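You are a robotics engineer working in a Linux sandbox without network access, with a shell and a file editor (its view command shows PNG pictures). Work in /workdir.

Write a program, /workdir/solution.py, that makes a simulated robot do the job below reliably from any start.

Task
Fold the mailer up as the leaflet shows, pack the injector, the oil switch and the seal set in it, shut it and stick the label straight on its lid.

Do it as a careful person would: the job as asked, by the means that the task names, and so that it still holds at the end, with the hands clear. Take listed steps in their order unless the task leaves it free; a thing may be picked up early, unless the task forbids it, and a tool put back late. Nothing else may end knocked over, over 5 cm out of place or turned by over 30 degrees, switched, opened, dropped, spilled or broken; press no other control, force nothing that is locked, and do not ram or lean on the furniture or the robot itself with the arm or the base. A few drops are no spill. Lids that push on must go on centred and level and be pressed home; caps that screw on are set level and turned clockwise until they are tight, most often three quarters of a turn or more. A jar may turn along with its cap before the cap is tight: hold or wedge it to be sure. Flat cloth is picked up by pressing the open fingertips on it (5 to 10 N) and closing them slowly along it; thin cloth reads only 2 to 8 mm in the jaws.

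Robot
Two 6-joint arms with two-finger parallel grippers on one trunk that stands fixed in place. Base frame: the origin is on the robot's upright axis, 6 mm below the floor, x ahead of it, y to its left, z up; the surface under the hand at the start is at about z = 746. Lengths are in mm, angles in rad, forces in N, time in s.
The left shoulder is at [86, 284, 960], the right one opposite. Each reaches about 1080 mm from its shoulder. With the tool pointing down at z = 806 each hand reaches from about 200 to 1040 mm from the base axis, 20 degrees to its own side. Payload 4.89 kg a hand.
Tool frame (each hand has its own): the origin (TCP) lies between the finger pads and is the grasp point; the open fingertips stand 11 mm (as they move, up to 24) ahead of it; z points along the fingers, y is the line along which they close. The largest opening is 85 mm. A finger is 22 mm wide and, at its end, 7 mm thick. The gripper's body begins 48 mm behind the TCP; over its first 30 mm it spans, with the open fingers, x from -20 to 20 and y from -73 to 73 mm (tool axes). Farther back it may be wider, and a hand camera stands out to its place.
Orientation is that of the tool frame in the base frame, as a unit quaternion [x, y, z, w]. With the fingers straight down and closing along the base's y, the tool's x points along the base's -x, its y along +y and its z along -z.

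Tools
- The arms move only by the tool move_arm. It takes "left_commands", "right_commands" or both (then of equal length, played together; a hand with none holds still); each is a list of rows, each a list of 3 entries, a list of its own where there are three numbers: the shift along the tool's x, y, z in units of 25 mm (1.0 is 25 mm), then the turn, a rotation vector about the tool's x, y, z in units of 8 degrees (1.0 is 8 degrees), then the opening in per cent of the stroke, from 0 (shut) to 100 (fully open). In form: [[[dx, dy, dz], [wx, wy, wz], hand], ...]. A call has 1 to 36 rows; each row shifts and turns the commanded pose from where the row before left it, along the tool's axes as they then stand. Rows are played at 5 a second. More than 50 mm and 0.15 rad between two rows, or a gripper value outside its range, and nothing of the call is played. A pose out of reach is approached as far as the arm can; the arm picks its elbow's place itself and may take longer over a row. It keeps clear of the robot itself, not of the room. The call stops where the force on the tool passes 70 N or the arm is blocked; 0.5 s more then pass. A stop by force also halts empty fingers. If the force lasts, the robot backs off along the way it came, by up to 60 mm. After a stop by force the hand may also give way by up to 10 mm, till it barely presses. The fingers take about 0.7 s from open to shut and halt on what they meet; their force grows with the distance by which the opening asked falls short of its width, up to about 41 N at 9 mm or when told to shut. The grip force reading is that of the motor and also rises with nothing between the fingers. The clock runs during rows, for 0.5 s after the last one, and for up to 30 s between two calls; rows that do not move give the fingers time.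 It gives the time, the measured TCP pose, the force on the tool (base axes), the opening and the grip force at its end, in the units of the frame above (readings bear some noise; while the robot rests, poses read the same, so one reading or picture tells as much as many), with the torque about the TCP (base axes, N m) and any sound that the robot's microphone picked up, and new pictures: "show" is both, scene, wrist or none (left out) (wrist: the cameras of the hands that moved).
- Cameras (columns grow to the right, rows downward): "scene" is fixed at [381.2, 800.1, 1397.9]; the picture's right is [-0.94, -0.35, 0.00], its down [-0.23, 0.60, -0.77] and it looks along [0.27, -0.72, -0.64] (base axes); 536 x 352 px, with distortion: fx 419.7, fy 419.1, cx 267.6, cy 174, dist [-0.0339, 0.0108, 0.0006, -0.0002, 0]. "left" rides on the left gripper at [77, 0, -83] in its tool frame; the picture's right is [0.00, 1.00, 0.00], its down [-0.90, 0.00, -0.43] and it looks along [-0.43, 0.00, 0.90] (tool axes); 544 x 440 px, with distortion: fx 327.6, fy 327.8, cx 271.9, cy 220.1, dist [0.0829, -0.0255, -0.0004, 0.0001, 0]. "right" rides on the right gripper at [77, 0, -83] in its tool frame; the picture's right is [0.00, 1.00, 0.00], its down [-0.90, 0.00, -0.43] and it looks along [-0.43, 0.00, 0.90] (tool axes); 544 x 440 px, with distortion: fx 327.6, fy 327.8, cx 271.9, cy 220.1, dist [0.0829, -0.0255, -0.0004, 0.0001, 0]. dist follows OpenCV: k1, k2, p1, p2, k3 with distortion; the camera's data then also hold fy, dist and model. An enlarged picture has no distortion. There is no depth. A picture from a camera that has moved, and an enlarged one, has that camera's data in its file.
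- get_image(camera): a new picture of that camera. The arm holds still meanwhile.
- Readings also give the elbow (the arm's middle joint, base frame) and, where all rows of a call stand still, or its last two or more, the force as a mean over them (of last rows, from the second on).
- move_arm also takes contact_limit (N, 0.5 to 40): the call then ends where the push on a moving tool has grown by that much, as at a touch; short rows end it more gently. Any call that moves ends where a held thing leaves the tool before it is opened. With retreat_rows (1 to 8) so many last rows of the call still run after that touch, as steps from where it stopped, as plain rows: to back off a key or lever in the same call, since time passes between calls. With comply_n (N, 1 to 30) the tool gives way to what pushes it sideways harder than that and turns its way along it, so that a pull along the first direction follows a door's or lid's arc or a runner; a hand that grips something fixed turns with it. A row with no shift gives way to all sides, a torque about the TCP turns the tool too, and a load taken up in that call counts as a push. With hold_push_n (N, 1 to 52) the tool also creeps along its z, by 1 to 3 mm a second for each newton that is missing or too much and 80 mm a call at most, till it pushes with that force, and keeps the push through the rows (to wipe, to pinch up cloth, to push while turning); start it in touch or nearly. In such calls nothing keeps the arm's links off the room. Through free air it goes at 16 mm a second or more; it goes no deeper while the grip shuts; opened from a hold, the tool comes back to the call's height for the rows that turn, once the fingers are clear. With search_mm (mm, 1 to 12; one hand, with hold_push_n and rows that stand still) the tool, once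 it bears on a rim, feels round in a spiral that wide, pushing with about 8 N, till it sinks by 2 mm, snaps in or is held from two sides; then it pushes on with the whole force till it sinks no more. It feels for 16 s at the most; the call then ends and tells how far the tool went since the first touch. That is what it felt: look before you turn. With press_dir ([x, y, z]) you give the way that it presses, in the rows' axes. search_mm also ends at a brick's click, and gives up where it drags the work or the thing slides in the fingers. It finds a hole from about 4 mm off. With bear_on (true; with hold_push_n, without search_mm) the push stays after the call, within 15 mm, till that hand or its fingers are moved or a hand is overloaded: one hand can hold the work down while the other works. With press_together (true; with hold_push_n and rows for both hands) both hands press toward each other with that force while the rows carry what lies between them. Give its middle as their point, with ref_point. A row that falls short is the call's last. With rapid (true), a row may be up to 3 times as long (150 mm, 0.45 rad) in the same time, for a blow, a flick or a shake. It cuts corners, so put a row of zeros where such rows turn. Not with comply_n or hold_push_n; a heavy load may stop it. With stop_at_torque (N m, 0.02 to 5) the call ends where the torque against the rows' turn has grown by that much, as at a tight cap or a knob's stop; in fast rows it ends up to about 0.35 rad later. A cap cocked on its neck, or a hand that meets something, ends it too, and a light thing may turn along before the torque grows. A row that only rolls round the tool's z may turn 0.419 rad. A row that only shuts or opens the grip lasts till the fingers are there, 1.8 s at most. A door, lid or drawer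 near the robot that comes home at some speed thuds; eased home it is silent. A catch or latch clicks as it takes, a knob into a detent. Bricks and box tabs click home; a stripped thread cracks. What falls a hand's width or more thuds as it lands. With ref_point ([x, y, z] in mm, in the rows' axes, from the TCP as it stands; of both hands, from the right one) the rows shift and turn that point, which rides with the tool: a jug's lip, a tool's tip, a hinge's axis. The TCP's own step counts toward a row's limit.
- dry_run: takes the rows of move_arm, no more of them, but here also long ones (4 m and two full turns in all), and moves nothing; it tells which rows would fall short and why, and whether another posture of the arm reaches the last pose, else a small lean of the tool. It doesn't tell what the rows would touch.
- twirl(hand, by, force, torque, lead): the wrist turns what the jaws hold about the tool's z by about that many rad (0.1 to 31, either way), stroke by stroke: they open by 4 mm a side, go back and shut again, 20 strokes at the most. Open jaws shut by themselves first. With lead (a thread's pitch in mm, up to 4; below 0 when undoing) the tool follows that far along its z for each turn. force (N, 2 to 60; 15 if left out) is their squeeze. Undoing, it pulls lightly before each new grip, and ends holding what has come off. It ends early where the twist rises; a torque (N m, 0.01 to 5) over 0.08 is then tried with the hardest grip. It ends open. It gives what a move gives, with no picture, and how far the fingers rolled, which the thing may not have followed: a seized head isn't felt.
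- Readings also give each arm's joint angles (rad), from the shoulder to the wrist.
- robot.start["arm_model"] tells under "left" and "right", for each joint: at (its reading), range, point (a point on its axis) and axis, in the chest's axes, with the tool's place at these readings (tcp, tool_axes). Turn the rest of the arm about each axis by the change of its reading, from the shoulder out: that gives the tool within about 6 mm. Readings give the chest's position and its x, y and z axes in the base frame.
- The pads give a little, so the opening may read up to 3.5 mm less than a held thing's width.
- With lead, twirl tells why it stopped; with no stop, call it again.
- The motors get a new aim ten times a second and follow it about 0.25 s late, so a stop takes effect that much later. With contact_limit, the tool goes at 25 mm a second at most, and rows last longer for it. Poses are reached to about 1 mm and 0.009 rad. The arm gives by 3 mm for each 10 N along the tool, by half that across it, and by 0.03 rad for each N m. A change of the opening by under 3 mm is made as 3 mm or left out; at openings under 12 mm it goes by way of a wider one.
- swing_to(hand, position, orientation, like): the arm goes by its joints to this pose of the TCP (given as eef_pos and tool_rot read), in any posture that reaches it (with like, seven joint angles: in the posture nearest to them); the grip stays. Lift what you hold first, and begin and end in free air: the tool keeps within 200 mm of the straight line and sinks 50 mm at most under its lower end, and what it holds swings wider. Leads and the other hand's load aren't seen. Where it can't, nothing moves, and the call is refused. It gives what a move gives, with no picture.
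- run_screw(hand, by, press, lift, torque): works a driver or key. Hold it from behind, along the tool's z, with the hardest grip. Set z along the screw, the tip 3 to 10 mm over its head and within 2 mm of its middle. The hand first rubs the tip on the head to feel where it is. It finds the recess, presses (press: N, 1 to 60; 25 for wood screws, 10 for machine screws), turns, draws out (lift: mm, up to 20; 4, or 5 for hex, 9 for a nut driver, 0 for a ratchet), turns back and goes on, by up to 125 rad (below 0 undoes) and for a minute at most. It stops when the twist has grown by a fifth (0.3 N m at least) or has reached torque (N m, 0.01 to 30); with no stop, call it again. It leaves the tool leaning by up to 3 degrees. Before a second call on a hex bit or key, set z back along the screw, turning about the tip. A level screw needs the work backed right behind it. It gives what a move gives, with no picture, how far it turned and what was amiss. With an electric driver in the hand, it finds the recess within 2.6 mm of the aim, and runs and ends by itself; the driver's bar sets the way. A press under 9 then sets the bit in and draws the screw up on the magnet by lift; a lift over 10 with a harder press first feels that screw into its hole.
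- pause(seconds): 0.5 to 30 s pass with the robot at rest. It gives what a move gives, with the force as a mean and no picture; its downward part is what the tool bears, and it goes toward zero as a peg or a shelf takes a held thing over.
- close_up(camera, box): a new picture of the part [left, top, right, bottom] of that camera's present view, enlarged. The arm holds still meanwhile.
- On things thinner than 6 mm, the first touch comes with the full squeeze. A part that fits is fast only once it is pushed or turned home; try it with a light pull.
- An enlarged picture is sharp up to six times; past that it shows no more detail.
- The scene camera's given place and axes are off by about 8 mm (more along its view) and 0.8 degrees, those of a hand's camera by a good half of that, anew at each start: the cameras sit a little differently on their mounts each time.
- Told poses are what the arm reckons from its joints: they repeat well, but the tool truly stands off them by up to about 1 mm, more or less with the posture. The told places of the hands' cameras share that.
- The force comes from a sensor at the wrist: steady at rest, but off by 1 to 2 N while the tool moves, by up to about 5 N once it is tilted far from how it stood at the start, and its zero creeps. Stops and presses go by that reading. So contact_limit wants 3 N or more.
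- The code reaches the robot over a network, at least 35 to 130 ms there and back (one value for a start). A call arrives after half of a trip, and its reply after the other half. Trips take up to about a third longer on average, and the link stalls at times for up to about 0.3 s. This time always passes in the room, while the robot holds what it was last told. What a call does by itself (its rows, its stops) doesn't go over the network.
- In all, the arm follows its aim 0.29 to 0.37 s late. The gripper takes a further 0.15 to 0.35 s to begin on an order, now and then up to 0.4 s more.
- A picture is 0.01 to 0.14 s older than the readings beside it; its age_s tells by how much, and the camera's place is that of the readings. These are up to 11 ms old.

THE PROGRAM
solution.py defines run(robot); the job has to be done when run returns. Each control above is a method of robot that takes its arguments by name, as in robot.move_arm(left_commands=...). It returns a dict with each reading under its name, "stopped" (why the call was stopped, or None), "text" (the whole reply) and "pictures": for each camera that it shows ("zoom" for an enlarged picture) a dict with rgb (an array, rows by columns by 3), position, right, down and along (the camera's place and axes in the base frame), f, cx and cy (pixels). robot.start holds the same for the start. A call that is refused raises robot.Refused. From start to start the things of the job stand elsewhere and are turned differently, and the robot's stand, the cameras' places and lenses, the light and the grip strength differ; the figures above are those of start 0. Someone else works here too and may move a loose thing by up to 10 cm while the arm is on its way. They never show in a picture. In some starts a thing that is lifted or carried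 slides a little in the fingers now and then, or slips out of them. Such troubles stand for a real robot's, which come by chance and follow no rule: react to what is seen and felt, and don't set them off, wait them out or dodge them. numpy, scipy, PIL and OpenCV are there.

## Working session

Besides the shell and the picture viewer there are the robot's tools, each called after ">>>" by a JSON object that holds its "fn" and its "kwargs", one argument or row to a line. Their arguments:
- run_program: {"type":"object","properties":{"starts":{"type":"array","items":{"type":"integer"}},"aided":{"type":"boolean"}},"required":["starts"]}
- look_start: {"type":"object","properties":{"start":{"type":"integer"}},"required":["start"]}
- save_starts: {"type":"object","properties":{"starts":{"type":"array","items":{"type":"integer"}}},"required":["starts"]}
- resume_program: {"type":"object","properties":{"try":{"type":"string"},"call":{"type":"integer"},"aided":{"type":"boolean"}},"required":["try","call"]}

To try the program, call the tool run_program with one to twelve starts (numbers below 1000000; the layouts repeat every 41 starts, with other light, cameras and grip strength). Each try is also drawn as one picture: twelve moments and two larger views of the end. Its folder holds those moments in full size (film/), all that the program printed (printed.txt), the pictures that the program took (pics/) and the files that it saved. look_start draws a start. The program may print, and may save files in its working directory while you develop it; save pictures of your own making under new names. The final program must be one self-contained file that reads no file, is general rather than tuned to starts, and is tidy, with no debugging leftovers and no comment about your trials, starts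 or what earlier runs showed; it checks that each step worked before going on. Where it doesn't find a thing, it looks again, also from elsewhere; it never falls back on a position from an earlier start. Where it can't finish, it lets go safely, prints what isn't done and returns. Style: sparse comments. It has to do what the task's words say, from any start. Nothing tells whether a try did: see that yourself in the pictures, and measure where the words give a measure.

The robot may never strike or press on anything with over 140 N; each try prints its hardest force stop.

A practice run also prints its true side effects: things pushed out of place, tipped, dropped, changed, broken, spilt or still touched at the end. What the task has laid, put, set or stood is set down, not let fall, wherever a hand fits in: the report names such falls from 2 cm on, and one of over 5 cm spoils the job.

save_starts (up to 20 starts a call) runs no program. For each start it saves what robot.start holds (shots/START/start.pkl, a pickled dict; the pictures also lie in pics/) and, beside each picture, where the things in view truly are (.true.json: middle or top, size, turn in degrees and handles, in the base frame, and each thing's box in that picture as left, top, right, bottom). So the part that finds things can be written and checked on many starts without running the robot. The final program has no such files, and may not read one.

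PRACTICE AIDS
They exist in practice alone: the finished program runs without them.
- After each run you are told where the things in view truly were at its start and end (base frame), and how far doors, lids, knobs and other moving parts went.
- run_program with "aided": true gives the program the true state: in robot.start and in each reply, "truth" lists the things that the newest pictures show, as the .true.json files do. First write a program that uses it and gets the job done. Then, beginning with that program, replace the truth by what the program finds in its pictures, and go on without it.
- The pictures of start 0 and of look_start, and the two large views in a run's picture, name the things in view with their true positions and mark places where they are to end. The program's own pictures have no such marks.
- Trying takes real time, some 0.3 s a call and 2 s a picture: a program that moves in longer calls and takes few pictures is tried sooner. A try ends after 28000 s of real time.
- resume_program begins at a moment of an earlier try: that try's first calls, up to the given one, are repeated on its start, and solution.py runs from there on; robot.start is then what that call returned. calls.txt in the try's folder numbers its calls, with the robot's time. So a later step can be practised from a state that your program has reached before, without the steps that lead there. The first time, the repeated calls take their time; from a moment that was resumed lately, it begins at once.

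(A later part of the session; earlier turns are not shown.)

View /tmp/m0.png

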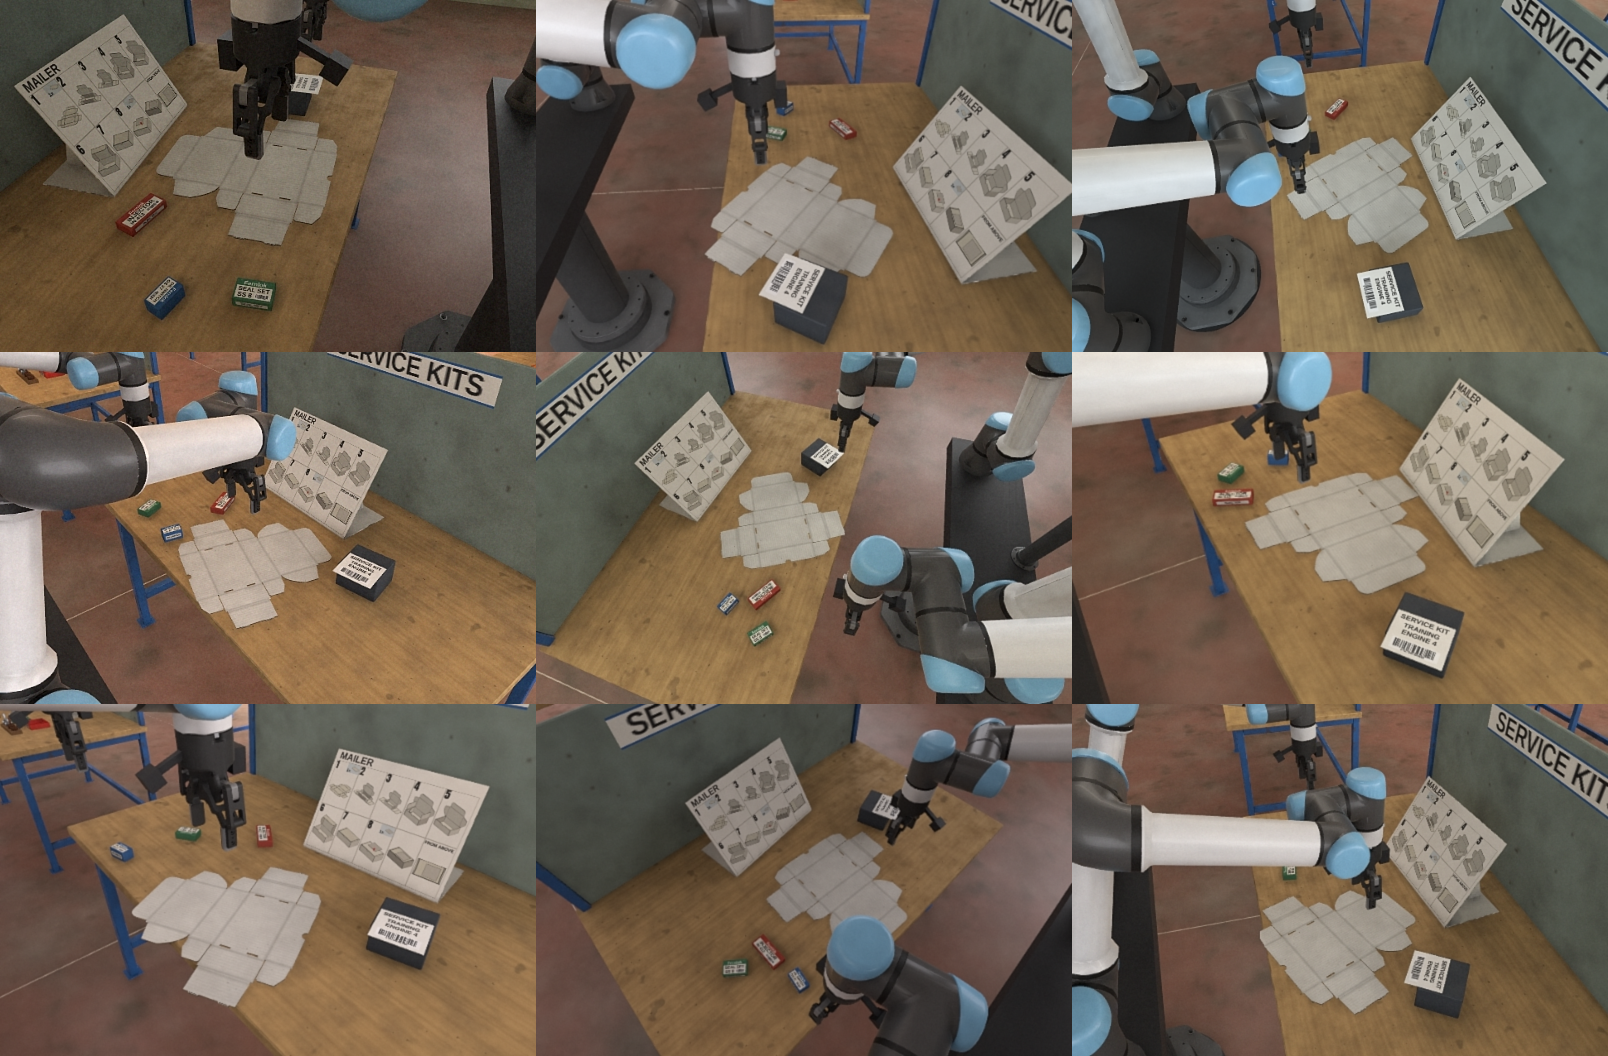

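```bash
cd /workdir; python3 -c "
import json
T={}
for c in ['scene','left','right']:
    for t in json.load(open(f'shots/9/pics/000_{c}.true.json'))['things']: T[t['name']]=t
for t in T.values(): print(t)
import glob
names=set()
for f in glob.glob('shots/*/pics/*.true.json'):
    for t in json.load(open(f))['things']: names.add(t['name'])
print(sorted(names))
"
cat > solution.py <<'EOF'
import numpy as np, cv2, pickle
from scipy.spatial.transform import Rotation as Rot

def rows_to(p0,R0,p1,R1,g,step=40,ang=0.14):
    rv=Rot.from_matrix(R0.T@R1).as_rotvec()
    n=max(1,int(np.ceil(max(np.linalg.norm(p1-p0)/step,np.linalg.norm(rv)/ang))))
    rows=[];R=R0
    for i in range(n):
        rows.append([(R.T@(p1-p0)/n/25).tolist(),(rv/n/np.radians(8)).tolist(),g])
        R=R@Rot.from_rotvec(rv/n).as_matrix()
    return rows
DOWN=np.diag([-1.,1,-1])
def run(robot):
    s=robot.start
    def go(h,p,R,g=100):
        nonlocal s
        rows=rows_to(np.array(s[h+'_eef_pos']),Rot.from_quat(s[h+'_tool_rot']).as_matrix(),np.array(p,float),R,g)
        s=robot.move_arm(**{h+'_commands':rows})
        print(s['text'])
    print(s.get('truth'))
    go('left',[500,420,1100],DOWN)
    go('right',[780,50,1030],Rot.from_euler('y',-35,degrees=True).as_matrix()@DOWN)
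    r=robot.get_image(camera='right'); print(r.keys(), r['text'])
    for b in ([0,0,272,220],[272,0,544,220],[0,180,272,400],[272,180,544,400],[136,90,408,310]):
        r=robot.close_up(camera='right',box=b)
    print(r.keys(), r['text'],{k:(v if k!='rgb' else v.shape) for k,v in r['pictures']['zoom'].items()})
    go('right',[740,50,1100],Rot.from_euler('y',15,degrees=True).as_matrix()@DOWN)
    r=robot.get_image(camera='right'); print(r.get('truth'))
    robot.get_image(camera='scene')
EOF
```

```text
{'name': 'mailer', 'centre': [652.0, 2.0, 735.0], 'size': [206.0, 123.0, 3.0], 'yaw': -66.0, 'tilt': 0, 'foot_top_z': [733.0, 736.0], 'box': [254, 54, 492, 251]}
{'name': 'injector', 'centre': [808.0, 305.0, 744.0], 'size': [105.0, 46.0, 22.0], 'yaw': -83.0, 'tilt': 0, 'foot_top_z': [733.0, 755.0]}
{'name': 'mailer inside', 'top': [656.0, 4.0, 736.0], 'size': [162.0, 96.0], 'yaw': -66.0}
{'name': 'oil switch', 'centre': [740.0, 407.0, 749.0], 'size': [60.0, 36.0, 32.0], 'yaw': -178.0, 'tilt': 0, 'foot_top_z': [733.0, 765.0]}
{'name': 'seal set', 'centre': [632.0, 293.0, 744.0], 'size': [70.0, 45.0, 22.0], 'yaw': -1.0, 'tilt': 0, 'foot_top_z': [733.0, 755.0]}
{'name': 'label', 'centre': [946.0, -324.0, 808.0], 'size': [110.0, 92.0, 0.0], 'yaw': -107.0, 'tilt': 0, 'foot_top_z': [807.0, 809.0], 'box': [66, 401, 135, 445]}
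{'name': 'mailer right front ear', 'centre': [621.0, -151.0, 735.0], 'handles': [[634.0, -169.0, 735.0]], 'moves': 'turns', 'axis': [-0.91, -0.41, 0.0], 'pivot': [608.0, -127.0, 735.0], 'now': -0.0, 'shut_open': [90.0, 0.0], 'box': [187, 94, 257, 171]}
{'name': 'mailer right outer wall', 'centre': [707.0, -120.0, 735.0], 'moves': 'turns', 'axis': [-0.91, -0.41, 0.0], 'pivot': [694.0, -92.0, 735.0], 'now': 0.0, 'shut_open': [90.0, 0.0], 'box': [201, 153, 301, 269]}
{'name': 'mailer front wall', 'centre': [568.0, -35.0, 735.0], 'moves': 'turns', 'axis': [-0.41, 0.91, 0.0], 'pivot': [596.0, -23.0, 735.0], 'now': 0.0, 'shut_open': [90.0, 0.0], 'box': [229, -5, 468, 153]}
{'name': 'mailer right wall top', 'centre': [721.0, -151.0, 735.0], 'moves': 'turns', 'axis': [-0.91, -0.41, 0.0], 'pivot': [719.0, -148.0, 735.0], 'now': 0.0, 'shut_open': [90.0, 0.0], 'box': [198, 179, 252, 268]}
{'name': 'mailer right inner wall', 'centre': [734.0, -181.0, 735.0], 'handles': [[743.0, -201.0, 735.0]], 'moves': 'turns', 'axis': [-0.91, -0.41, 0.0], 'pivot': [722.0, -154.0, 735.0], 'now': 0.0, 'shut_open': [90.0, 0.0], 'box': [151, 182, 247, 283]}
{'name': 'mailer right back ear', 'centre': [787.0, -77.0, 735.0], 'handles': [[792.0, -98.0, 735.0]], 'moves': 'turns', 'axis': [-0.91, -0.41, 0.0], 'pivot': [777.0, -51.0, 735.0], 'now': 0.0, 'shut_open': [90.0, 0.0], 'box': [261, 250, 321, 294]}
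{'name': 'mailer back wall', 'centre': [736.0, 40.0, 735.0], 'moves': 'turns', 'axis': [0.41, -0.91, 0.0], 'pivot': [708.0, 28.0, 735.0], 'now': -0.0, 'shut_open': [90.0, 0.0], 'box': [303, 180, 495, 290]}
{'name': 'mailer left front ear', 'centre': [517.0, 82.0, 735.0], 'handles': [[512.0, 103.0, 735.0]], 'moves': 'turns', 'axis': [0.91, 0.41, 0.0], 'pivot': [526.0, 56.0, 735.0], 'now': -0.0, 'shut_open': [90.0, 0.0], 'box': [454, -7, 539, 54]}
{'name': 'mailer left outer wall', 'centre': [597.0, 125.0, 735.0], 'moves': 'turns', 'axis': [0.91, 0.41, 0.0], 'pivot': [610.0, 97.0, 735.0], 'now': 0.0, 'shut_open': [90.0, 0.0], 'box': [467, 17, 552, 179]}
{'name': 'mailer right lid wing', 'centre': [866.0, -27.0, 735.0], 'handles': [[887.0, -41.0, 735.0]], 'moves': 'turns', 'axis': [-0.91, -0.41, 0.0], 'pivot': [855.0, -8.0, 735.0], 'now': 0.0, 'shut_open': [90.0, 0.0], 'box': [305, 286, 357, 351]}
['injector', 'label', 'label feeder', 'mailer', 'mailer back wall', 'mailer front wall', 'mailer inside', 'mailer left back ear', 'mailer left front ear', 'mailer left inner wall', 'mailer left lid wing', 'mailer left outer wall', 'mailer left wall top', 'mailer lid', 'mailer right back ear', 'mailer right front ear', 'mailer right inner wall', 'mailer right lid wing', 'mailer right outer wall', 'mailer right wall top', 'mailer tuck flap', 'oil switch', 'seal set']
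```

>>> {"fn": "run_program", "kwargs": {
  "starts": [0],
  "aided": true
}}

```text
start 0: the program ran to its end; ended at 6 s after 11 calls; force stops 0; side effects: none; picture: runs/003_start0/film.png
truly, at the start (base frame, mm): mailer middle [641.0, 50.0, 747.0], turned -84.0 degrees; injector middle [866.0, 302.0, 757.0], turned -101.0 degrees; mailer inside top [645.0, 50.0, 749.0], turned -84.0 degrees; oil switch middle [706.0, 466.0, 762.0], turned 77.0 degrees; seal set middle [565.0, 402.0, 757.0], turned -169.0 degrees; label middle [681.0, -267.0, 821.0], turned -83.0 degrees; mailer right inner wall middle [662.0, -151.0, 747.0], turned to 0.0 degrees (shut 90.0, open 0.0); mailer right wall top middle [659.0, -117.0, 747.0], turned to 0.0 degrees (shut 90.0, open 0.0); label feeder middle [717.0, -262.0, 783.0], turned -83.0 degrees; mailer right outer wall middle [655.0, -84.0, 747.0], turned to 0.0 degrees (shut 90.0, open 0.0); mailer right front ear middle [564.0, -87.0, 747.0], turned to -0.0 degrees (shut 90.0, open 0.0); mailer right back ear middle [745.0, -68.0, 747.0], turned to 0.0 degrees (shut 90.0, open 0.0); mailer front wall middle [550.0, 40.0, 747.0], turned to 0.0 degrees (shut 90.0, open 0.0); mailer right lid wing middle [836.0, -45.0, 747.0], turned to 0.0 degrees (shut 90.0, open 0.0); mailer back wall middle [733.0, 59.0, 747.0], turned to -0.0 degrees (shut 90.0, open 0.0); mailer left inner wall middle [620.0, 250.0, 747.0], turned to 0.0 degrees (shut 90.0, open 0.0)
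truly, at the end (base frame, mm): mailer middle [641.0, 50.0, 747.0], turned -84.0 degrees; injector middle [866.0, 302.0, 757.0], turned -101.0 degrees; mailer inside top [645.0, 50.0, 749.0], turned -84.0 degrees; oil switch middle [706.0, 466.0, 762.0], turned 77.0 degrees; seal set middle [565.0, 402.0, 757.0], turned -169.0 degrees; label middle [681.0, -267.0, 821.0], turned -83.0 degrees; mailer back wall middle [733.0, 59.0, 747.0], turned to -0.0 degrees (shut 90.0, open 0.0); mailer lid middle [823.0, 69.0, 747.0], turned to -0.0 degrees (shut 90.0, open 0.0); mailer right back ear middle [745.0, -68.0, 747.0], turned to 0.0 degrees (shut 90.0, open 0.0); mailer right lid wing middle [836.0, -45.0, 747.0], turned to 0.0 degrees (shut 90.0, open 0.0); mailer left back ear middle [718.0, 186.0, 747.0], turned to 0.0 degrees (shut 90.0, open 0.0); mailer left lid wing middle [811.0, 183.0, 747.0], turned to 0.0 degrees (shut 90.0, open 0.0); mailer tuck flap middle [909.0, 78.0, 747.0], turned to -0.0 degrees (shut 90.0, open 0.0); mailer right outer wall middle [655.0, -84.0, 747.0], turned to 0.0 degrees (shut 90.0, open 0.0); mailer left outer wall middle [627.0, 183.0, 747.0], turned to 0.0 degrees (shut 90.0, open 0.0); mailer right wall top middle [659.0, -117.0, 747.0], turned to 0.0 degrees (shut 90.0, open 0.0)
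truly, parts that move: mailer right inner wall turns from 90 (shut) to 0 (open) degrees: 0 at the start, 0 to 0 on the way, 0 at the end; mailer right wall top turns from 90 (shut) to 0 (open) degrees: 0 at the start, 0 to 0 on the way, 0 at the end; mailer right outer wall turns from 90 (shut) to 0 (open) degrees: 0 at the start, 0 to 0 on the way, 0 at the end; mailer right front ear turns from 90 (shut) to 0 (open) degrees: -0 at the start, -0 to -0 on the way, -0 at the end; mailer right back ear turns from 90 (shut) to 0 (open) degrees: 0 at the start, 0 to 0 on the way, 0 at the end; mailer front wall turns from 90 (shut) to 0 (open) degrees: 0 at the start, 0 to 0 on the way, 0 at the end; mailer right lid wing turns from 90 (shut) to 0 (open) degrees: 0 at the start, 0 to 0 on the way, 0 at the end; mailer back wall turns from 90 (shut) to 0 (open) degrees: -0 at the start, -0 to -0 on the way, -0 at the end
': 'mailer inside', 'top': [645.0, 50.0, 749.0], 'size': [162.0, 96.0], 'yaw': -84.0}, {'name': 'oil switch', 'centre': [706.0, 466.0, 762.0], 'size': [60.0, 36.0, 32.0], 'yaw': 77.0, 'tilt': 0, 'foot_top_z': [746.0, 778.0]}, {'name': 'seal set', 'centre': [565.0, 402.0, 757.0], 'size': [70.0, 45.0, 22.0], 'yaw': -169.0, 'tilt': 0, 'foot_top_z': [746.0, 768.0]}, {'name': 'label', 'centre': [681.0, -267.0, 821.0], 'size': [110.0, 92.0, 0.0], 'yaw': -83.0, 'tilt': 0, 'foot_top_z': [820.0, 822.0]}, {'name': 'mailer back wall', 'centre': [733.0, 59.0, 747.0], 'moves': 'turns', 'axis': [0.11, -0.99, 0.0], 'pivot': [702.0, 56.0, 747.0], 'now': -0.0, 'shut_open': [90.0, 0.0]}, {'name': 'mailer lid', 'centre': [823.0, 69.0, 747.0], 'moves': 'turns', 'axis': [0.11, -0.99, 0.0], 'pivot': [763.0, 62.0, 747.0], 'now': -0.0, 'shut_open': [90.0, 0.0]}, {'name': 'mailer right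 back ear', 'centre': [745.0, -68.0, 747.0], 'handles': [[743.0, -90.0, 747.0]], 'moves': 'turns', 'axis': [-0.99, -0.11, 0.0], 'pivot': [744.0, -40.0, 747.0], 'now': 0.0, 'shut_open': [90.0, 0.0]}, {'name': 'mailer right lid wing', 'centre': [836.0, -45.0, 747.0], 'handles': [[851.0, -65.0, 747.0]], 'moves': 'turns', 'axis': [-0.99, -0.11, 0.0], 'pivot': [831.0, -23.0, 747.0], 'now': 0.0, 'shut_open': [90.0, 0.0]}, {'name': 'mailer left back ear', 'centre': [718.0, 186.0, 747.0], 'handles': [[712.0, 207.0, 747.0]], 'moves': 'turns', 'axis': [0.99, 0.11, 0.0], 'pivot': [723.0, 159.0, 747.0], 'now': 0.0, 'shut_open': [90.0, 0.0]}, {'name': 'mailer left lid wing', 'centre': [811.0, 183.0, 747.0], 'handles': [[822.0, 206.0, 747.0]], 'moves': 'turns', 'axis': [0.99, 0.11, 0.0], 'pivot': [811.0, 160.0, 747.0], 'now': 0.0, 'shut_open': [90.0, 0.0]}, {'name': 'mailer tuck flap', 'centre': [909.0, 78.0, 747.0], 'handles': [[928.0, 80.0, 747.0]], 'moves': 'turns', 'axis': [0.11, -0.99, 0.0], 'pivot': [882.0, 75.0, 747.0], 'now': -0.0, 'shut_open': [90.0, 0.0]}, {'name': 'mailer right outer wall', 'centre': [655.0, -84.0, 747.0], 'moves': 'turns', 'axis': [-0.99, -0.11, 0.0], 'pivot': [652.0, -53.0, 747.0], 'now': 0.0, 'shut_open': [90.0, 0.0]}, {'name': 'mailer left outer wall', 'centre': [627.0, 183.0, 747.0], 'moves': 'turns', 'axis': [0.99, 0.11, 0.0], 'pivot': [630.0, 152.0, 747.0], 'now': 0.0, 'shut_open': [90.0, 0.0]}, {'name': 'mailer right wall top', 'centre': [659.0, -117.0, 747.0], 'moves': 'turns', 'axis': [-0.99, -0.11, 0.0], 'pivot': [658.0, -114.0, 747.0], 'now': 0.0, 'shut_open': [90.0, 0.0]}]
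```

```bash
cd /workdir; ls -R runs/003_start0; cat runs/003_start0/calls.txt | cut -c1-300; cut -c1-900 runs/003_start0/printed.txt | sed -n 2,200p | head -90
```

```text
runs/003_start0:
calls.txt
film
film.png
pics
printed.txt
solution.py

runs/003_start0/film:
00_0s.png
01_0s.png
02_6s.png
03_6s.png
04_6s.png
05_6s.png
06_6s.png
07_6s.png
08_6s.png
09_6s.png
10_6s.png
11_6s.png

runs/003_start0/pics:
000_left.json
000_left.png
000_right.json
000_right.png
000_scene.json
000_scene.png
003_right.json
003_right.png
004_zoom.json
004_zoom.png
005_zoom.json
005_zoom.png
006_zoom.json
006_zoom.png
007_zoom.json
007_zoom.png
008_zoom.json
008_zoom.png
011_right.json
011_right.png
012_scene.json
012_scene.png
1 1.1 s move_arm
2 3.4 s move_arm
3 3.7 s get_image
4 3.8 s close_up
5 3.9 s close_up
6 4.0 s close_up
7 4.2 s close_up
8 4.3 s close_up
9 6.2 s move_arm
10 6.3 s get_image
11 6.5 s get_image
time_s: 1.1
left_eef_pos: [499.6, 420.0, 1100.3]
left_tool_rot: [0.001, 1.0, -0.001, 0.001]
left_ft_force: [0.9, 0.2, 0.0]
left_ft_torque: [-0.03, 0.12, 0.0]
left_grip_width: 85.1
left_finger_force: 0.0
left_joint angles: [-0.312, -0.171, 0.0, 1.834, 1.665, 1.567, -0.312]
left_elbow: [-7.2, 391.0, 1379.1]
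right_eef_pos: [635.0, -152.3, 993.7]
right_tool_rot: [0.0, 1.0, 0.0, 0.001]
right_ft_force: [0.2, 0.3, -0.2]
right_ft_torque: [-0.03, 0.04, 0.01]
right_grip_width: 85.1
right_finger_force: 0.0
right_joint angles: [0.223, 0.354, 0.0, 1.536, 1.892, 1.571, 0.223]
right_elbow: [201.9, -380.9, 1359.2]
left joints allow a turn about the tool's z of: [2.618, -3.316]
chest position: [-0.1, -0.1, 960.0]
chest axes: [[1.0, 0.0, 0.0], [0.0, 1.0, 0.0], [0.0, 0.0, 1.0]]
time_s: 3.4
left_eef_pos: [499.9, 420.1, 1100.2]
left_tool_rot: [0.0, 1.0, 0.0, 0.0]
left_ft_force: [0.4, -0.1, -0.3]
left_ft_torque: [0.01, 0.06, 0.0]
left_grip_width: 85.1
left_finger_force: 0.0
left_joint angles: [-0.311, -0.169, 0.0, 1.833, 1.665, 1.571, -0.311]
left_elbow: [-6.2, 392.0, 1379.0]
right_eef_pos: [779.8, 50.5, 1029.5]
right_tool_rot: [-0.001, 0.954, 0.002, 0.299]
right_ft_force: [0.4, -0.8, -0.6]
right_ft_torque: [0.13, -0.05, 0.09]
right_grip_width: 85.1
right_finger_force: 0.2
right_joint angles: [0.499, 0.7, 0.0, 1.154, 2.402, 1.843, 0.419]
right_elbow: [297.0, -283.0, 1285.1]
right joints allow a turn about the tool's z of: [2.618, -3.491]
chest position: [-0.1, -0.1, 960.0]
chest axes: [[1.0, 0.0001, 0.0], [-0.0001, 1.0, 0.0], [0.0, 0.0, 1.0]]
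dict_keys(['stopped', 'text', 'taken', 'truth', 'pictures']) taken
dict_keys(['stopped', 'text', '2.03 times; it has an f, cx and cy of its own', 'truth', 'pictures']) 2.03 times; it has an f, cx and cy of its own {'position': array([ 670.1,   49.5, 1052.4]), 'right': array([-0.0038,  1.    ,  0.0033]), 'down': array([ 0.4965, -0.001 ,  0.8681]), 'along': array([ 0.8681,  0.005 , -0.4965]), 'f': 663.9, 'cx': 271.7, 'cy': 260.2, 'age_s': 0.048, 'rgb': (442, 544, 3)}
time_s: 6.2
left_eef_pos: [500.1, 419.8, 1100.2]
left_tool_rot: [0.0, 1.0, 0.0, 0.0]
left_ft_force: [0.6, -0.1, -0.1]
left_ft_torque: [0.0, 0.09, -0.01]
left_grip_width: 85.1
left_finger_force: 0.0
left_joint angles: [-0.309, -0.169, 0.0, 1.833, 1.665, 1.571, -0.311]
left_elbow: [-6.2, 392.0, 1379.0]
right_eef_pos: [750.2, 49.4, 1081.6]
right_tool_rot: [0.002, 1.0, 0.0, -0.014]
right_ft_force: [0.3, 0.1, -0.2]
right_ft_torque: [-0.01, 0.06, -0.01]
right_grip_width: 85.1
right_finger_force: 0.1
right_joint angles: [0.433, 1.065, 0.0, 0.084, 1.124, 1.559, 0.436]
right_elbow: [395.0, -257.9, 1165.9]
right hand out of reach, approached as far as the arm can: row 6 (row 6: joint 3 at its end (1 is at the shoulder); short by 9.0 mm and 0.105 rad)
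right joints allow a turn about the tool's z of: [2.618, -3.491]
chest position: [0.0, -0.1, 960.0]
chest axes: [[1.0, 0.0, -0.0001], [0.0, 1.0, 0.0], [0.0001, 0.0, 1.0]]
[{'name': 'mailer', 'centre': [641.0, 50.0, 747.0], 'size': [206.0, 123.0, 3.0], 'yaw': -84.0, 'tilt': 0, 'foot_top_z': [746.0, 749.0]}, {'name': 'injector', 'centre': [866.0, 302.0, 757.0], 'size': [105.0, 46.0, 22.0], 'yaw': -101.0, 'tilt': 0, 'foot_top_z': [746.0, 768.0]}, {'name': 'mailer inside', 'top': [645.0, 50.0, 749.0], 'size': [162.0, 96.0], 'yaw': -84.0}, {'name': 'oil switch', 'centre': [706.0, 466.0, 762.0], 'size': [60.0, 36.0, 32.0], 'yaw': 77.0, 'tilt': 0, 'foot_top_z': [746.0, 778.0]}, {'name': 'seal set', 'centre': [565.0, 402.0, 757.0], 'size': [70.0, 45.0, 22.0], 'yaw': -169.0, 'tilt': 0, 'foot_top_z': [746.0, 768.0]}, {'name': 'label', 'centre': [681.0, -267.0, 821.0], 'size': [110.0, 92.0, 0.0], 'yaw': -83.0, 'tilt': 0, 'foot_top_z': [820.0, 822.0]}, {'name': 'mailer back wall', 'centre': [733.0, 59.0, 747.0], 'moves': 'turns', 'axis': [0.11, -0.99, 0.0], 'pivot': 
```

View /workdir/runs/003_start0/film.png

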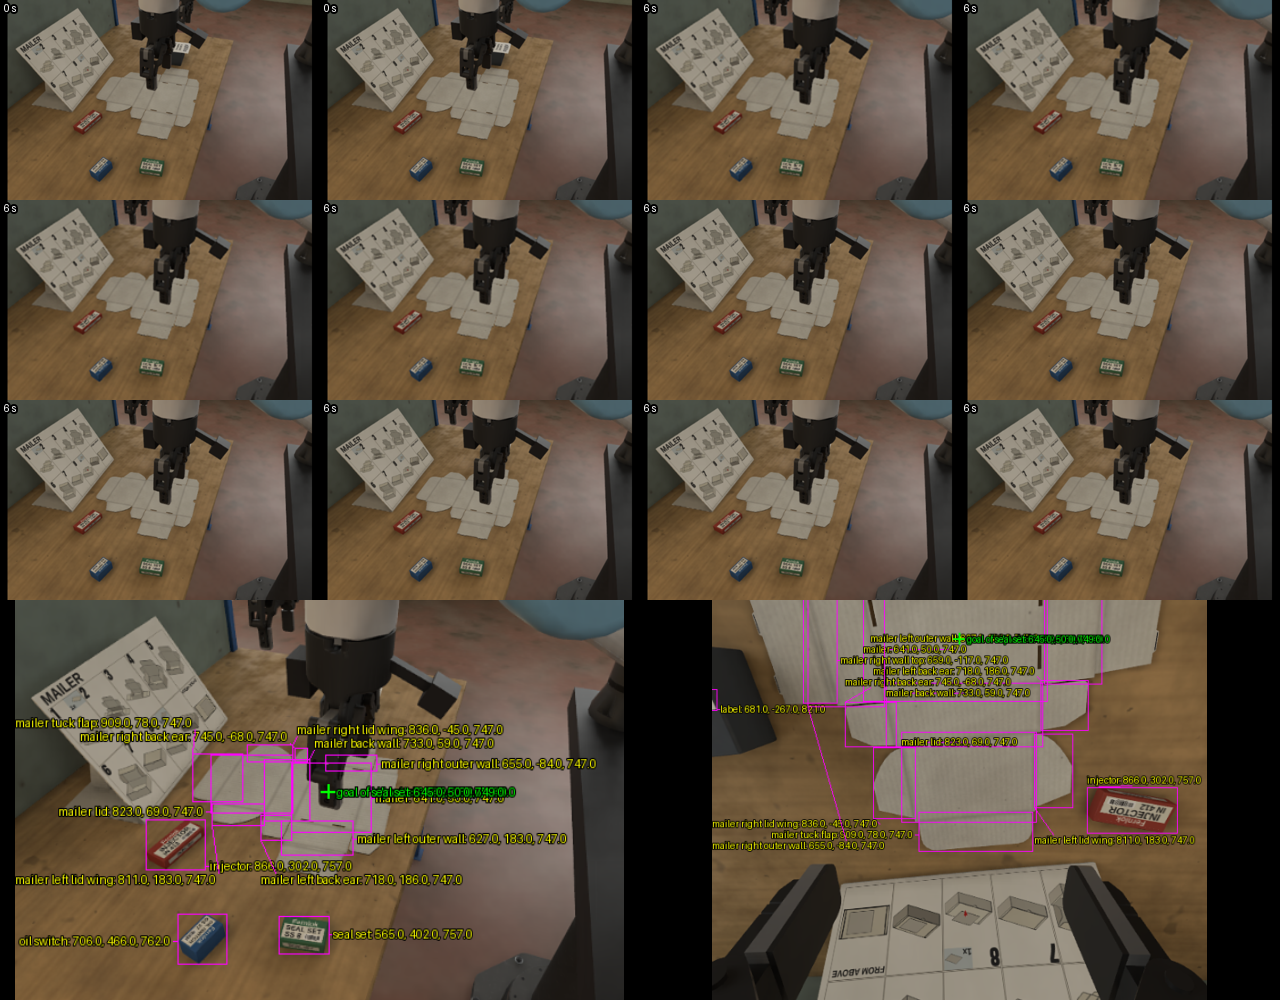

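```bash
cd /workdir; python3 -c "
import cv2,numpy as np
d='runs/003_start0/pics/'
I=[cv2.resize(cv2.imread(d+f),(816,660),interpolation=cv2.INTER_CUBIC) for f in ['004_zoom.png','005_zoom.png','006_zoom.png','007_zoom.png']]
cv2.imwrite('/tmp/a.png',np.vstack([np.hstack(I[:2]),np.hstack(I[2:])])[::-1,::-1])
I=[cv2.resize(cv2.imread(d+f),(816,660),interpolation=cv2.INTER_CUBIC) for f in ['003_right.png','008_zoom.png']]
cv2.imwrite('/tmp/b.png',np.hstack(I)[::-1,::-1])
"
```

```text
(no output)
```

View /tmp/b.png

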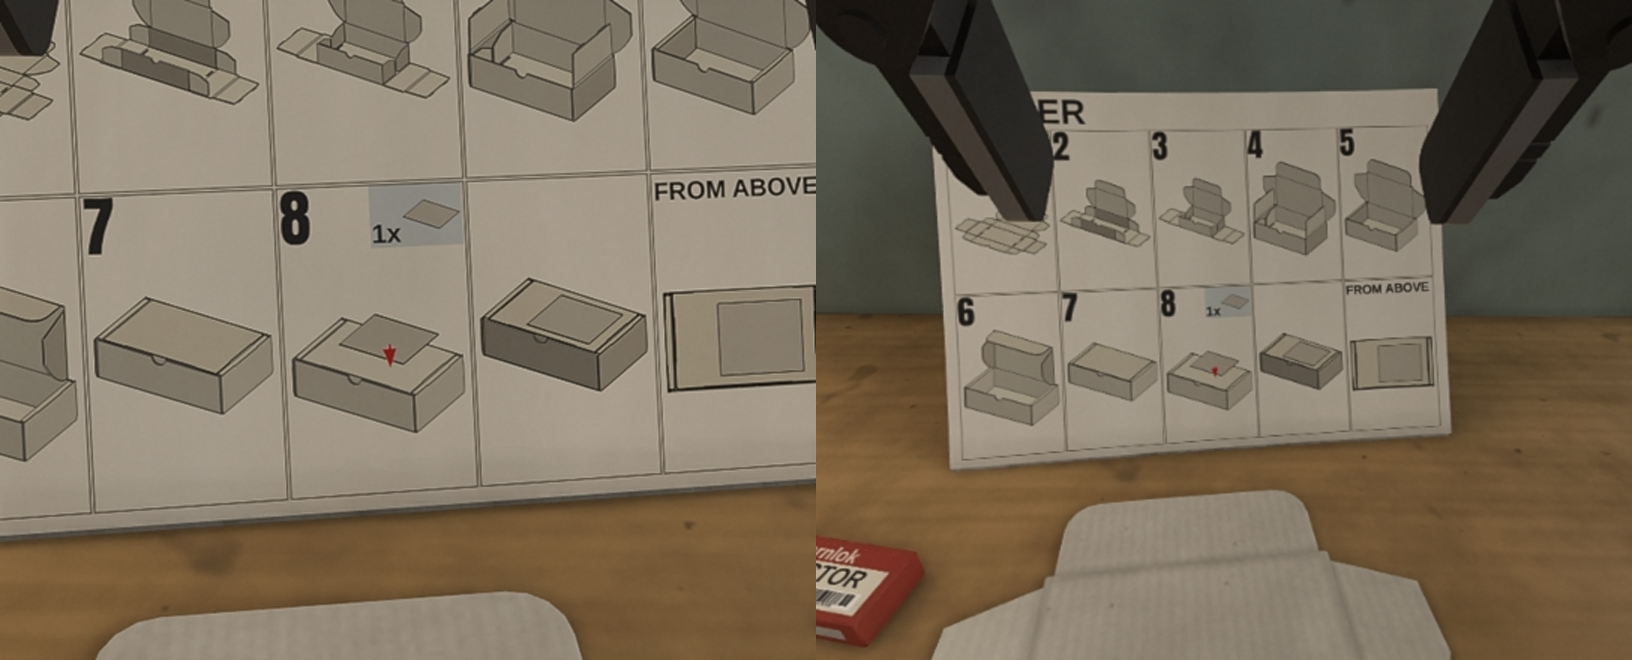

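```bash
cd /workdir; cat > solution.py <<'EOF'
import numpy as np, cv2, pickle
from scipy.spatial.transform import Rotation as Rot

def rows_to(p0,R0,p1,R1,g,step=40,ang=0.14):
    rv=Rot.from_matrix(R0.T@R1).as_rotvec()
    n=max(1,int(np.ceil(max(np.linalg.norm(p1-p0)/step,np.linalg.norm(rv)/ang))))
    rows=[];R=R0
    for i in range(n):
        rows.append([(R.T@(p1-p0)/n/25).tolist(),(rv/n/np.radians(8)).tolist(),g])
        R=R@Rot.from_rotvec(rv/n).as_matrix()
    return rows+[[[0,0,0],[0,0,0],g]]*3
DOWN=np.diag([-1.,1,-1])
def E(a,d): return Rot.from_euler(a,d,degrees=True).as_matrix()
def run(robot):
    s=robot.start
    def go(h,p,R,g=100):
        nonlocal s
        rows=rows_to(np.array(s[h+'_eef_pos']),Rot.from_quat(s[h+'_tool_rot']).as_matrix(),np.array(p,float),R,g)
        s=robot.move_arm(**{h+'_commands':rows})
        print(h,s[h+'_eef_pos'],s[h+'_tool_rot'],s[h+'_joint angles'],s['stopped'],[l for l in s['text'].split('\n') if 'reach' in l])
    go('left',[500,420,1100],DOWN)
    go('right',[780,50,1030],E('y',-55)@DOWN)
    r=robot.get_image(camera='right')
    for x in (125,225,325):
        r=robot.close_up(camera='right',box=[x,110,x+140,223])
    for x in (115,225,335):
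        r=robot.close_up(camera='right',box=[x,10,x+140,123])
    go('right',[700,50,1050],E('y',10)@DOWN)
    robot.get_image(camera='right')
    go('right',[600,50,1150],DOWN)
    robot.get_image(camera='right')
    for p in ([600,-90,880],[600,190,880],[760,-30,880],[760,150,880],[520,50,880]):
        go('right',p,DOWN); robot.get_image(camera='right')
    go('right',[560,-280,870],E('y',-45)@DOWN); robot.get_image(camera='right')
    go('right',[680,-420,900],E('x',40)@E('z',90)@DOWN); robot.get_image(camera='right')
    # the left gripper, seen from the right one
    go('right',[600,-150,1000],E('x',64.5)@E('z',90)@DOWN)
    go('left',[600,150,900],DOWN); robot.get_image(camera='right')
    go('left',[600,150,900],E('z',90)@DOWN); robot.get_image(camera='right')
    go('left',[600,150,900],E('z',90)@DOWN,50);go('left',[600,150,900],E('z',90)@DOWN,50); robot.get_image(camera='right')
    go('left',[600,150,900],E('z',90)@DOWN,0);go('left',[600,150,900],E('z',90)@DOWN,0); robot.get_image(camera='right')
EOF
```

```text
(no output)
```

>>> {"fn": "run_program", "kwargs": {
  "starts": [0]
}}

```text
start 0: the program ran to its end; ended at 48 s after 38 calls; force stops 0; side effects: none; picture: runs/004_start0/film.png
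truly, at the start (base frame, mm): mailer middle [641.0, 50.0, 747.0], turned -84.0 degrees; injector middle [866.0, 302.0, 757.0], turned -101.0 degrees; mailer inside top [645.0, 50.0, 749.0], turned -84.0 degrees; oil switch middle [706.0, 466.0, 762.0], turned 77.0 degrees; seal set middle [565.0, 402.0, 757.0], turned -169.0 degrees; label middle [681.0, -267.0, 821.0], turned -83.0 degrees; mailer right inner wall middle [662.0, -151.0, 747.0], turned to 0.0 degrees (shut 90.0, open 0.0); mailer right wall top middle [659.0, -117.0, 747.0], turned to 0.0 degrees (shut 90.0, open 0.0); label feeder middle [717.0, -262.0, 783.0], turned -83.0 degrees; mailer right outer wall middle [655.0, -84.0, 747.0], turned to 0.0 degrees (shut 90.0, open 0.0); mailer right front ear middle [564.0, -87.0, 747.0], turned to -0.0 degrees (shut 90.0, open 0.0); mailer right back ear middle [745.0, -68.0, 747.0], turned to 0.0 degrees (shut 90.0, open 0.0); mailer front wall middle [550.0, 40.0, 747.0], turned to 0.0 degrees (shut 90.0, open 0.0); mailer right lid wing middle [836.0, -45.0, 747.0], turned to 0.0 degrees (shut 90.0, open 0.0); mailer back wall middle [733.0, 59.0, 747.0], turned to -0.0 degrees (shut 90.0, open 0.0); mailer left inner wall middle [620.0, 250.0, 747.0], turned to 0.0 degrees (shut 90.0, open 0.0)
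truly, at the end (base frame, mm): mailer middle [641.0, 50.0, 747.0], turned -84.0 degrees; injector middle [866.0, 302.0, 757.0], turned -101.0 degrees; mailer inside top [645.0, 50.0, 749.0], turned -84.0 degrees; oil switch middle [706.0, 466.0, 762.0], turned 77.0 degrees; seal set middle [565.0, 402.0, 757.0], turned -169.0 degrees; mailer left outer wall middle [627.0, 183.0, 747.0], turned to 0.0 degrees (shut 90.0, open 0.0); mailer left front ear middle [537.0, 167.0, 747.0], turned to -0.0 degrees (shut 90.0, open 0.0); mailer left wall top middle [623.0, 216.0, 747.0], turned to 0.0 degrees (shut 90.0, open 0.0); mailer left inner wall middle [620.0, 250.0, 747.0], turned to 0.0 degrees (shut 90.0, open 0.0); mailer front wall middle [550.0, 40.0, 747.0], turned to 0.0 degrees (shut 90.0, open 0.0); mailer left back ear middle [718.0, 186.0, 747.0], turned to 0.0 degrees (shut 90.0, open 0.0); mailer back wall middle [733.0, 59.0, 747.0], turned to -0.0 degrees (shut 90.0, open 0.0); mailer right inner wall middle [662.0, -151.0, 747.0], turned to 0.0 degrees (shut 90.0, open 0.0); mailer left lid wing middle [811.0, 183.0, 747.0], turned to 0.0 degrees (shut 90.0, open 0.0); mailer right front ear middle [564.0, -87.0, 747.0], turned to -0.0 degrees (shut 90.0, open 0.0); mailer right outer wall middle [655.0, -84.0, 747.0], turned to 0.0 degrees (shut 90.0, open 0.0)
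truly, parts that move: mailer right inner wall turns from 90 (shut) to 0 (open) degrees: 0 at the start, 0 to 0 on the way, 0 at the end; mailer right wall top turns from 90 (shut) to 0 (open) degrees: 0 at the start, 0 to 0 on the way, 0 at the end; mailer right outer wall turns from 90 (shut) to 0 (open) degrees: 0 at the start, 0 to 0 on the way, 0 at the end; mailer right front ear turns from 90 (shut) to 0 (open) degrees: -0 at the start, -0 to -0 on the way, -0 at the end; mailer right back ear turns from 90 (shut) to 0 (open) degrees: 0 at the start, 0 to 0 on the way, 0 at the end; mailer front wall turns from 90 (shut) to 0 (open) degrees: 0 at the start, 0 to 0 on the way, 0 at the end; mailer right lid wing turns from 90 (shut) to 0 (open) degrees: 0 at the start, 0 to 0 on the way, 0 at the end; mailer back wall turns from 90 (shut) to 0 (open) degrees: -0 at the start, -0 to -0 on the way, -0 at the end
left [499.8, 419.8, 1100.2] [0.0, 1.0, 0.0, 0.0] [-0.309, -0.169, 0.0, 1.833, 1.665, 1.571, -0.311] None []
right [779.9, 50.4, 1030.0] [0.001, 0.888, -0.001, 0.459] [0.543, 0.724, 0.0, 1.34, 2.943, 2.009, 0.337] None []
right [700.0, 49.2, 1049.9] [0.001, 0.996, -0.001, -0.085] [0.44, 0.904, 0.0, 0.459, 1.208, 1.499, 0.436] None []
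right [599.9, 49.6, 1149.0] [-0.001, 1.0, 0.002, -0.002] [0.525, 0.534, 0.0, 0.867, 1.401, 1.566, 0.525] None []
right [601.1, -90.4, 880.1] [-0.001, 1.0, -0.001, 0.002] [0.335, 0.469, 0.0, 1.689, 2.161, 1.574, 0.333] None []
right [599.8, 190.4, 880.4] [-0.001, 1.0, 0.001, 0.0] [0.681, 0.878, 0.0, 0.974, 1.852, 1.569, 0.681] None []
right [760.3, -30.1, 880.8] [-0.001, 1.0, 0.0, 0.0] [0.34, 0.841, 0.0, 1.04, 1.881, 1.571, 0.339] None []
right [759.9, 149.9, 879.5] [0.004, 1.0, -0.001, 0.0] [0.534, 1.239, 0.0, 0.271, 1.51, 1.573, 0.543] None []
right [521.4, 48.9, 879.6] [-0.001, 1.0, -0.001, -0.001] [0.588, 0.522, 0.0, 1.604, 2.122, 1.571, 0.586] None []
right [560.5, -279.7, 869.4] [0.001, 0.924, 0.001, 0.382] [0.017, 0.405, 0.0, 2.494, 3.684, 1.581, 0.016] None []
right [680.0, -419.4, 900.2] [0.665, -0.664, -0.24, -0.244] [-0.457, 0.494, 0.0, 1.655, 1.799, 0.955, -2.142] None []
right [599.7, -150.7, 1000.9] [-0.598, 0.598, 0.378, 0.376] [-0.155, 0.274, 0.0, 1.93, 1.887, 0.471, -1.922] None []
left [599.8, 150.2, 900.2] [0.001, 1.0, 0.0, 0.0] [0.239, 0.382, 0.0, 1.759, 2.142, 1.571, 0.239] None []
left [599.8, 150.3, 900.2] [0.709, -0.705, -0.001, 0.0] [0.239, 0.384, 0.0, 1.758, 2.14, 1.571, 1.815] None []
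left [599.8, 150.3, 900.2] [0.708, -0.707, -0.001, 0.001] [0.239, 0.384, 0.0, 1.758, 2.14, 1.571, 1.812] None []
left [600.0, 149.2, 900.1] [0.708, -0.707, -0.001, 0.001] [0.241, 0.384, 0.0, 1.756, 2.138, 1.571, 1.813] None []
left [600.8, 150.4, 899.5] [-0.705, 0.709, -0.002, 0.004] [0.241, 0.382, 0.0, 1.765, 2.154, 1.574, 1.806] None []
left [599.5, 149.9, 900.5] [0.708, -0.706, 0.0, 0.001] [0.239, 0.382, 0.0, 1.759, 2.14, 1.567, 1.813] None []
```

```bash
cd /workdir; ls runs/004_start0/pics/*.png | xargs -n1 basename | tr '\n' ' '; cat > mont.py <<'EOF'
import sys,cv2,numpy as np
def mont(files,out,cols=3,scale=1.0,flip=False):
    I=[cv2.imread(f) if isinstance(f,str) else f for f in files]
    h=max(i.shape[0] for i in I);w=max(i.shape[1] for i in I)
    J=[]
    for i,f in zip(I,files):
        if flip:i=i[::-1,::-1]
        c=np.zeros((h,w,3),np.uint8);c[:i.shape[0],:i.shape[1]]=i
        c=cv2.resize(c,None,fx=scale,fy=scale,interpolation=cv2.INTER_AREA if scale<1 else cv2.INTER_CUBIC)
        if isinstance(f,str):cv2.putText(c,f.split('/')[-1][:-4],(3,14),0,0.5,(0,255,255),1)
        J.append(c)
    while len(J)%cols:J.append(J[0]*0)
    cv2.imwrite(out,np.vstack([np.hstack(J[k:k+cols]) for k in range(0,len(J),cols)]))
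if __name__=='__main__':
    mont(sys.argv[5:],sys.argv[1],int(sys.argv[2]),float(sys.argv[3]),int(sys.argv[4]))
EOF
python3 mont.py /tmp/a.png 3 1 1 $(ls -r runs/004_start0/pics/*zoom.png | sed -n '4,6p') $(ls -r runs/004_start0/pics/*zoom.png | sed -n '1,3p')
python3 mont.py /tmp/b.png 3 1 1 $(ls runs/004_start0/pics/*right.png | tail -6)
```

```text
000_left.png 000_right.png 000_scene.png 003_right.png 004_zoom.png 005_zoom.png 006_zoom.png 007_zoom.png 009_zoom.png 010_zoom.png 012_right.png 015_right.png 017_right.png 020_right.png 022_right.png 025_right.png 027_right.png 030_right.png 032_right.png 036_right.png 039_right.png 042_right.png 046_right.png 
```

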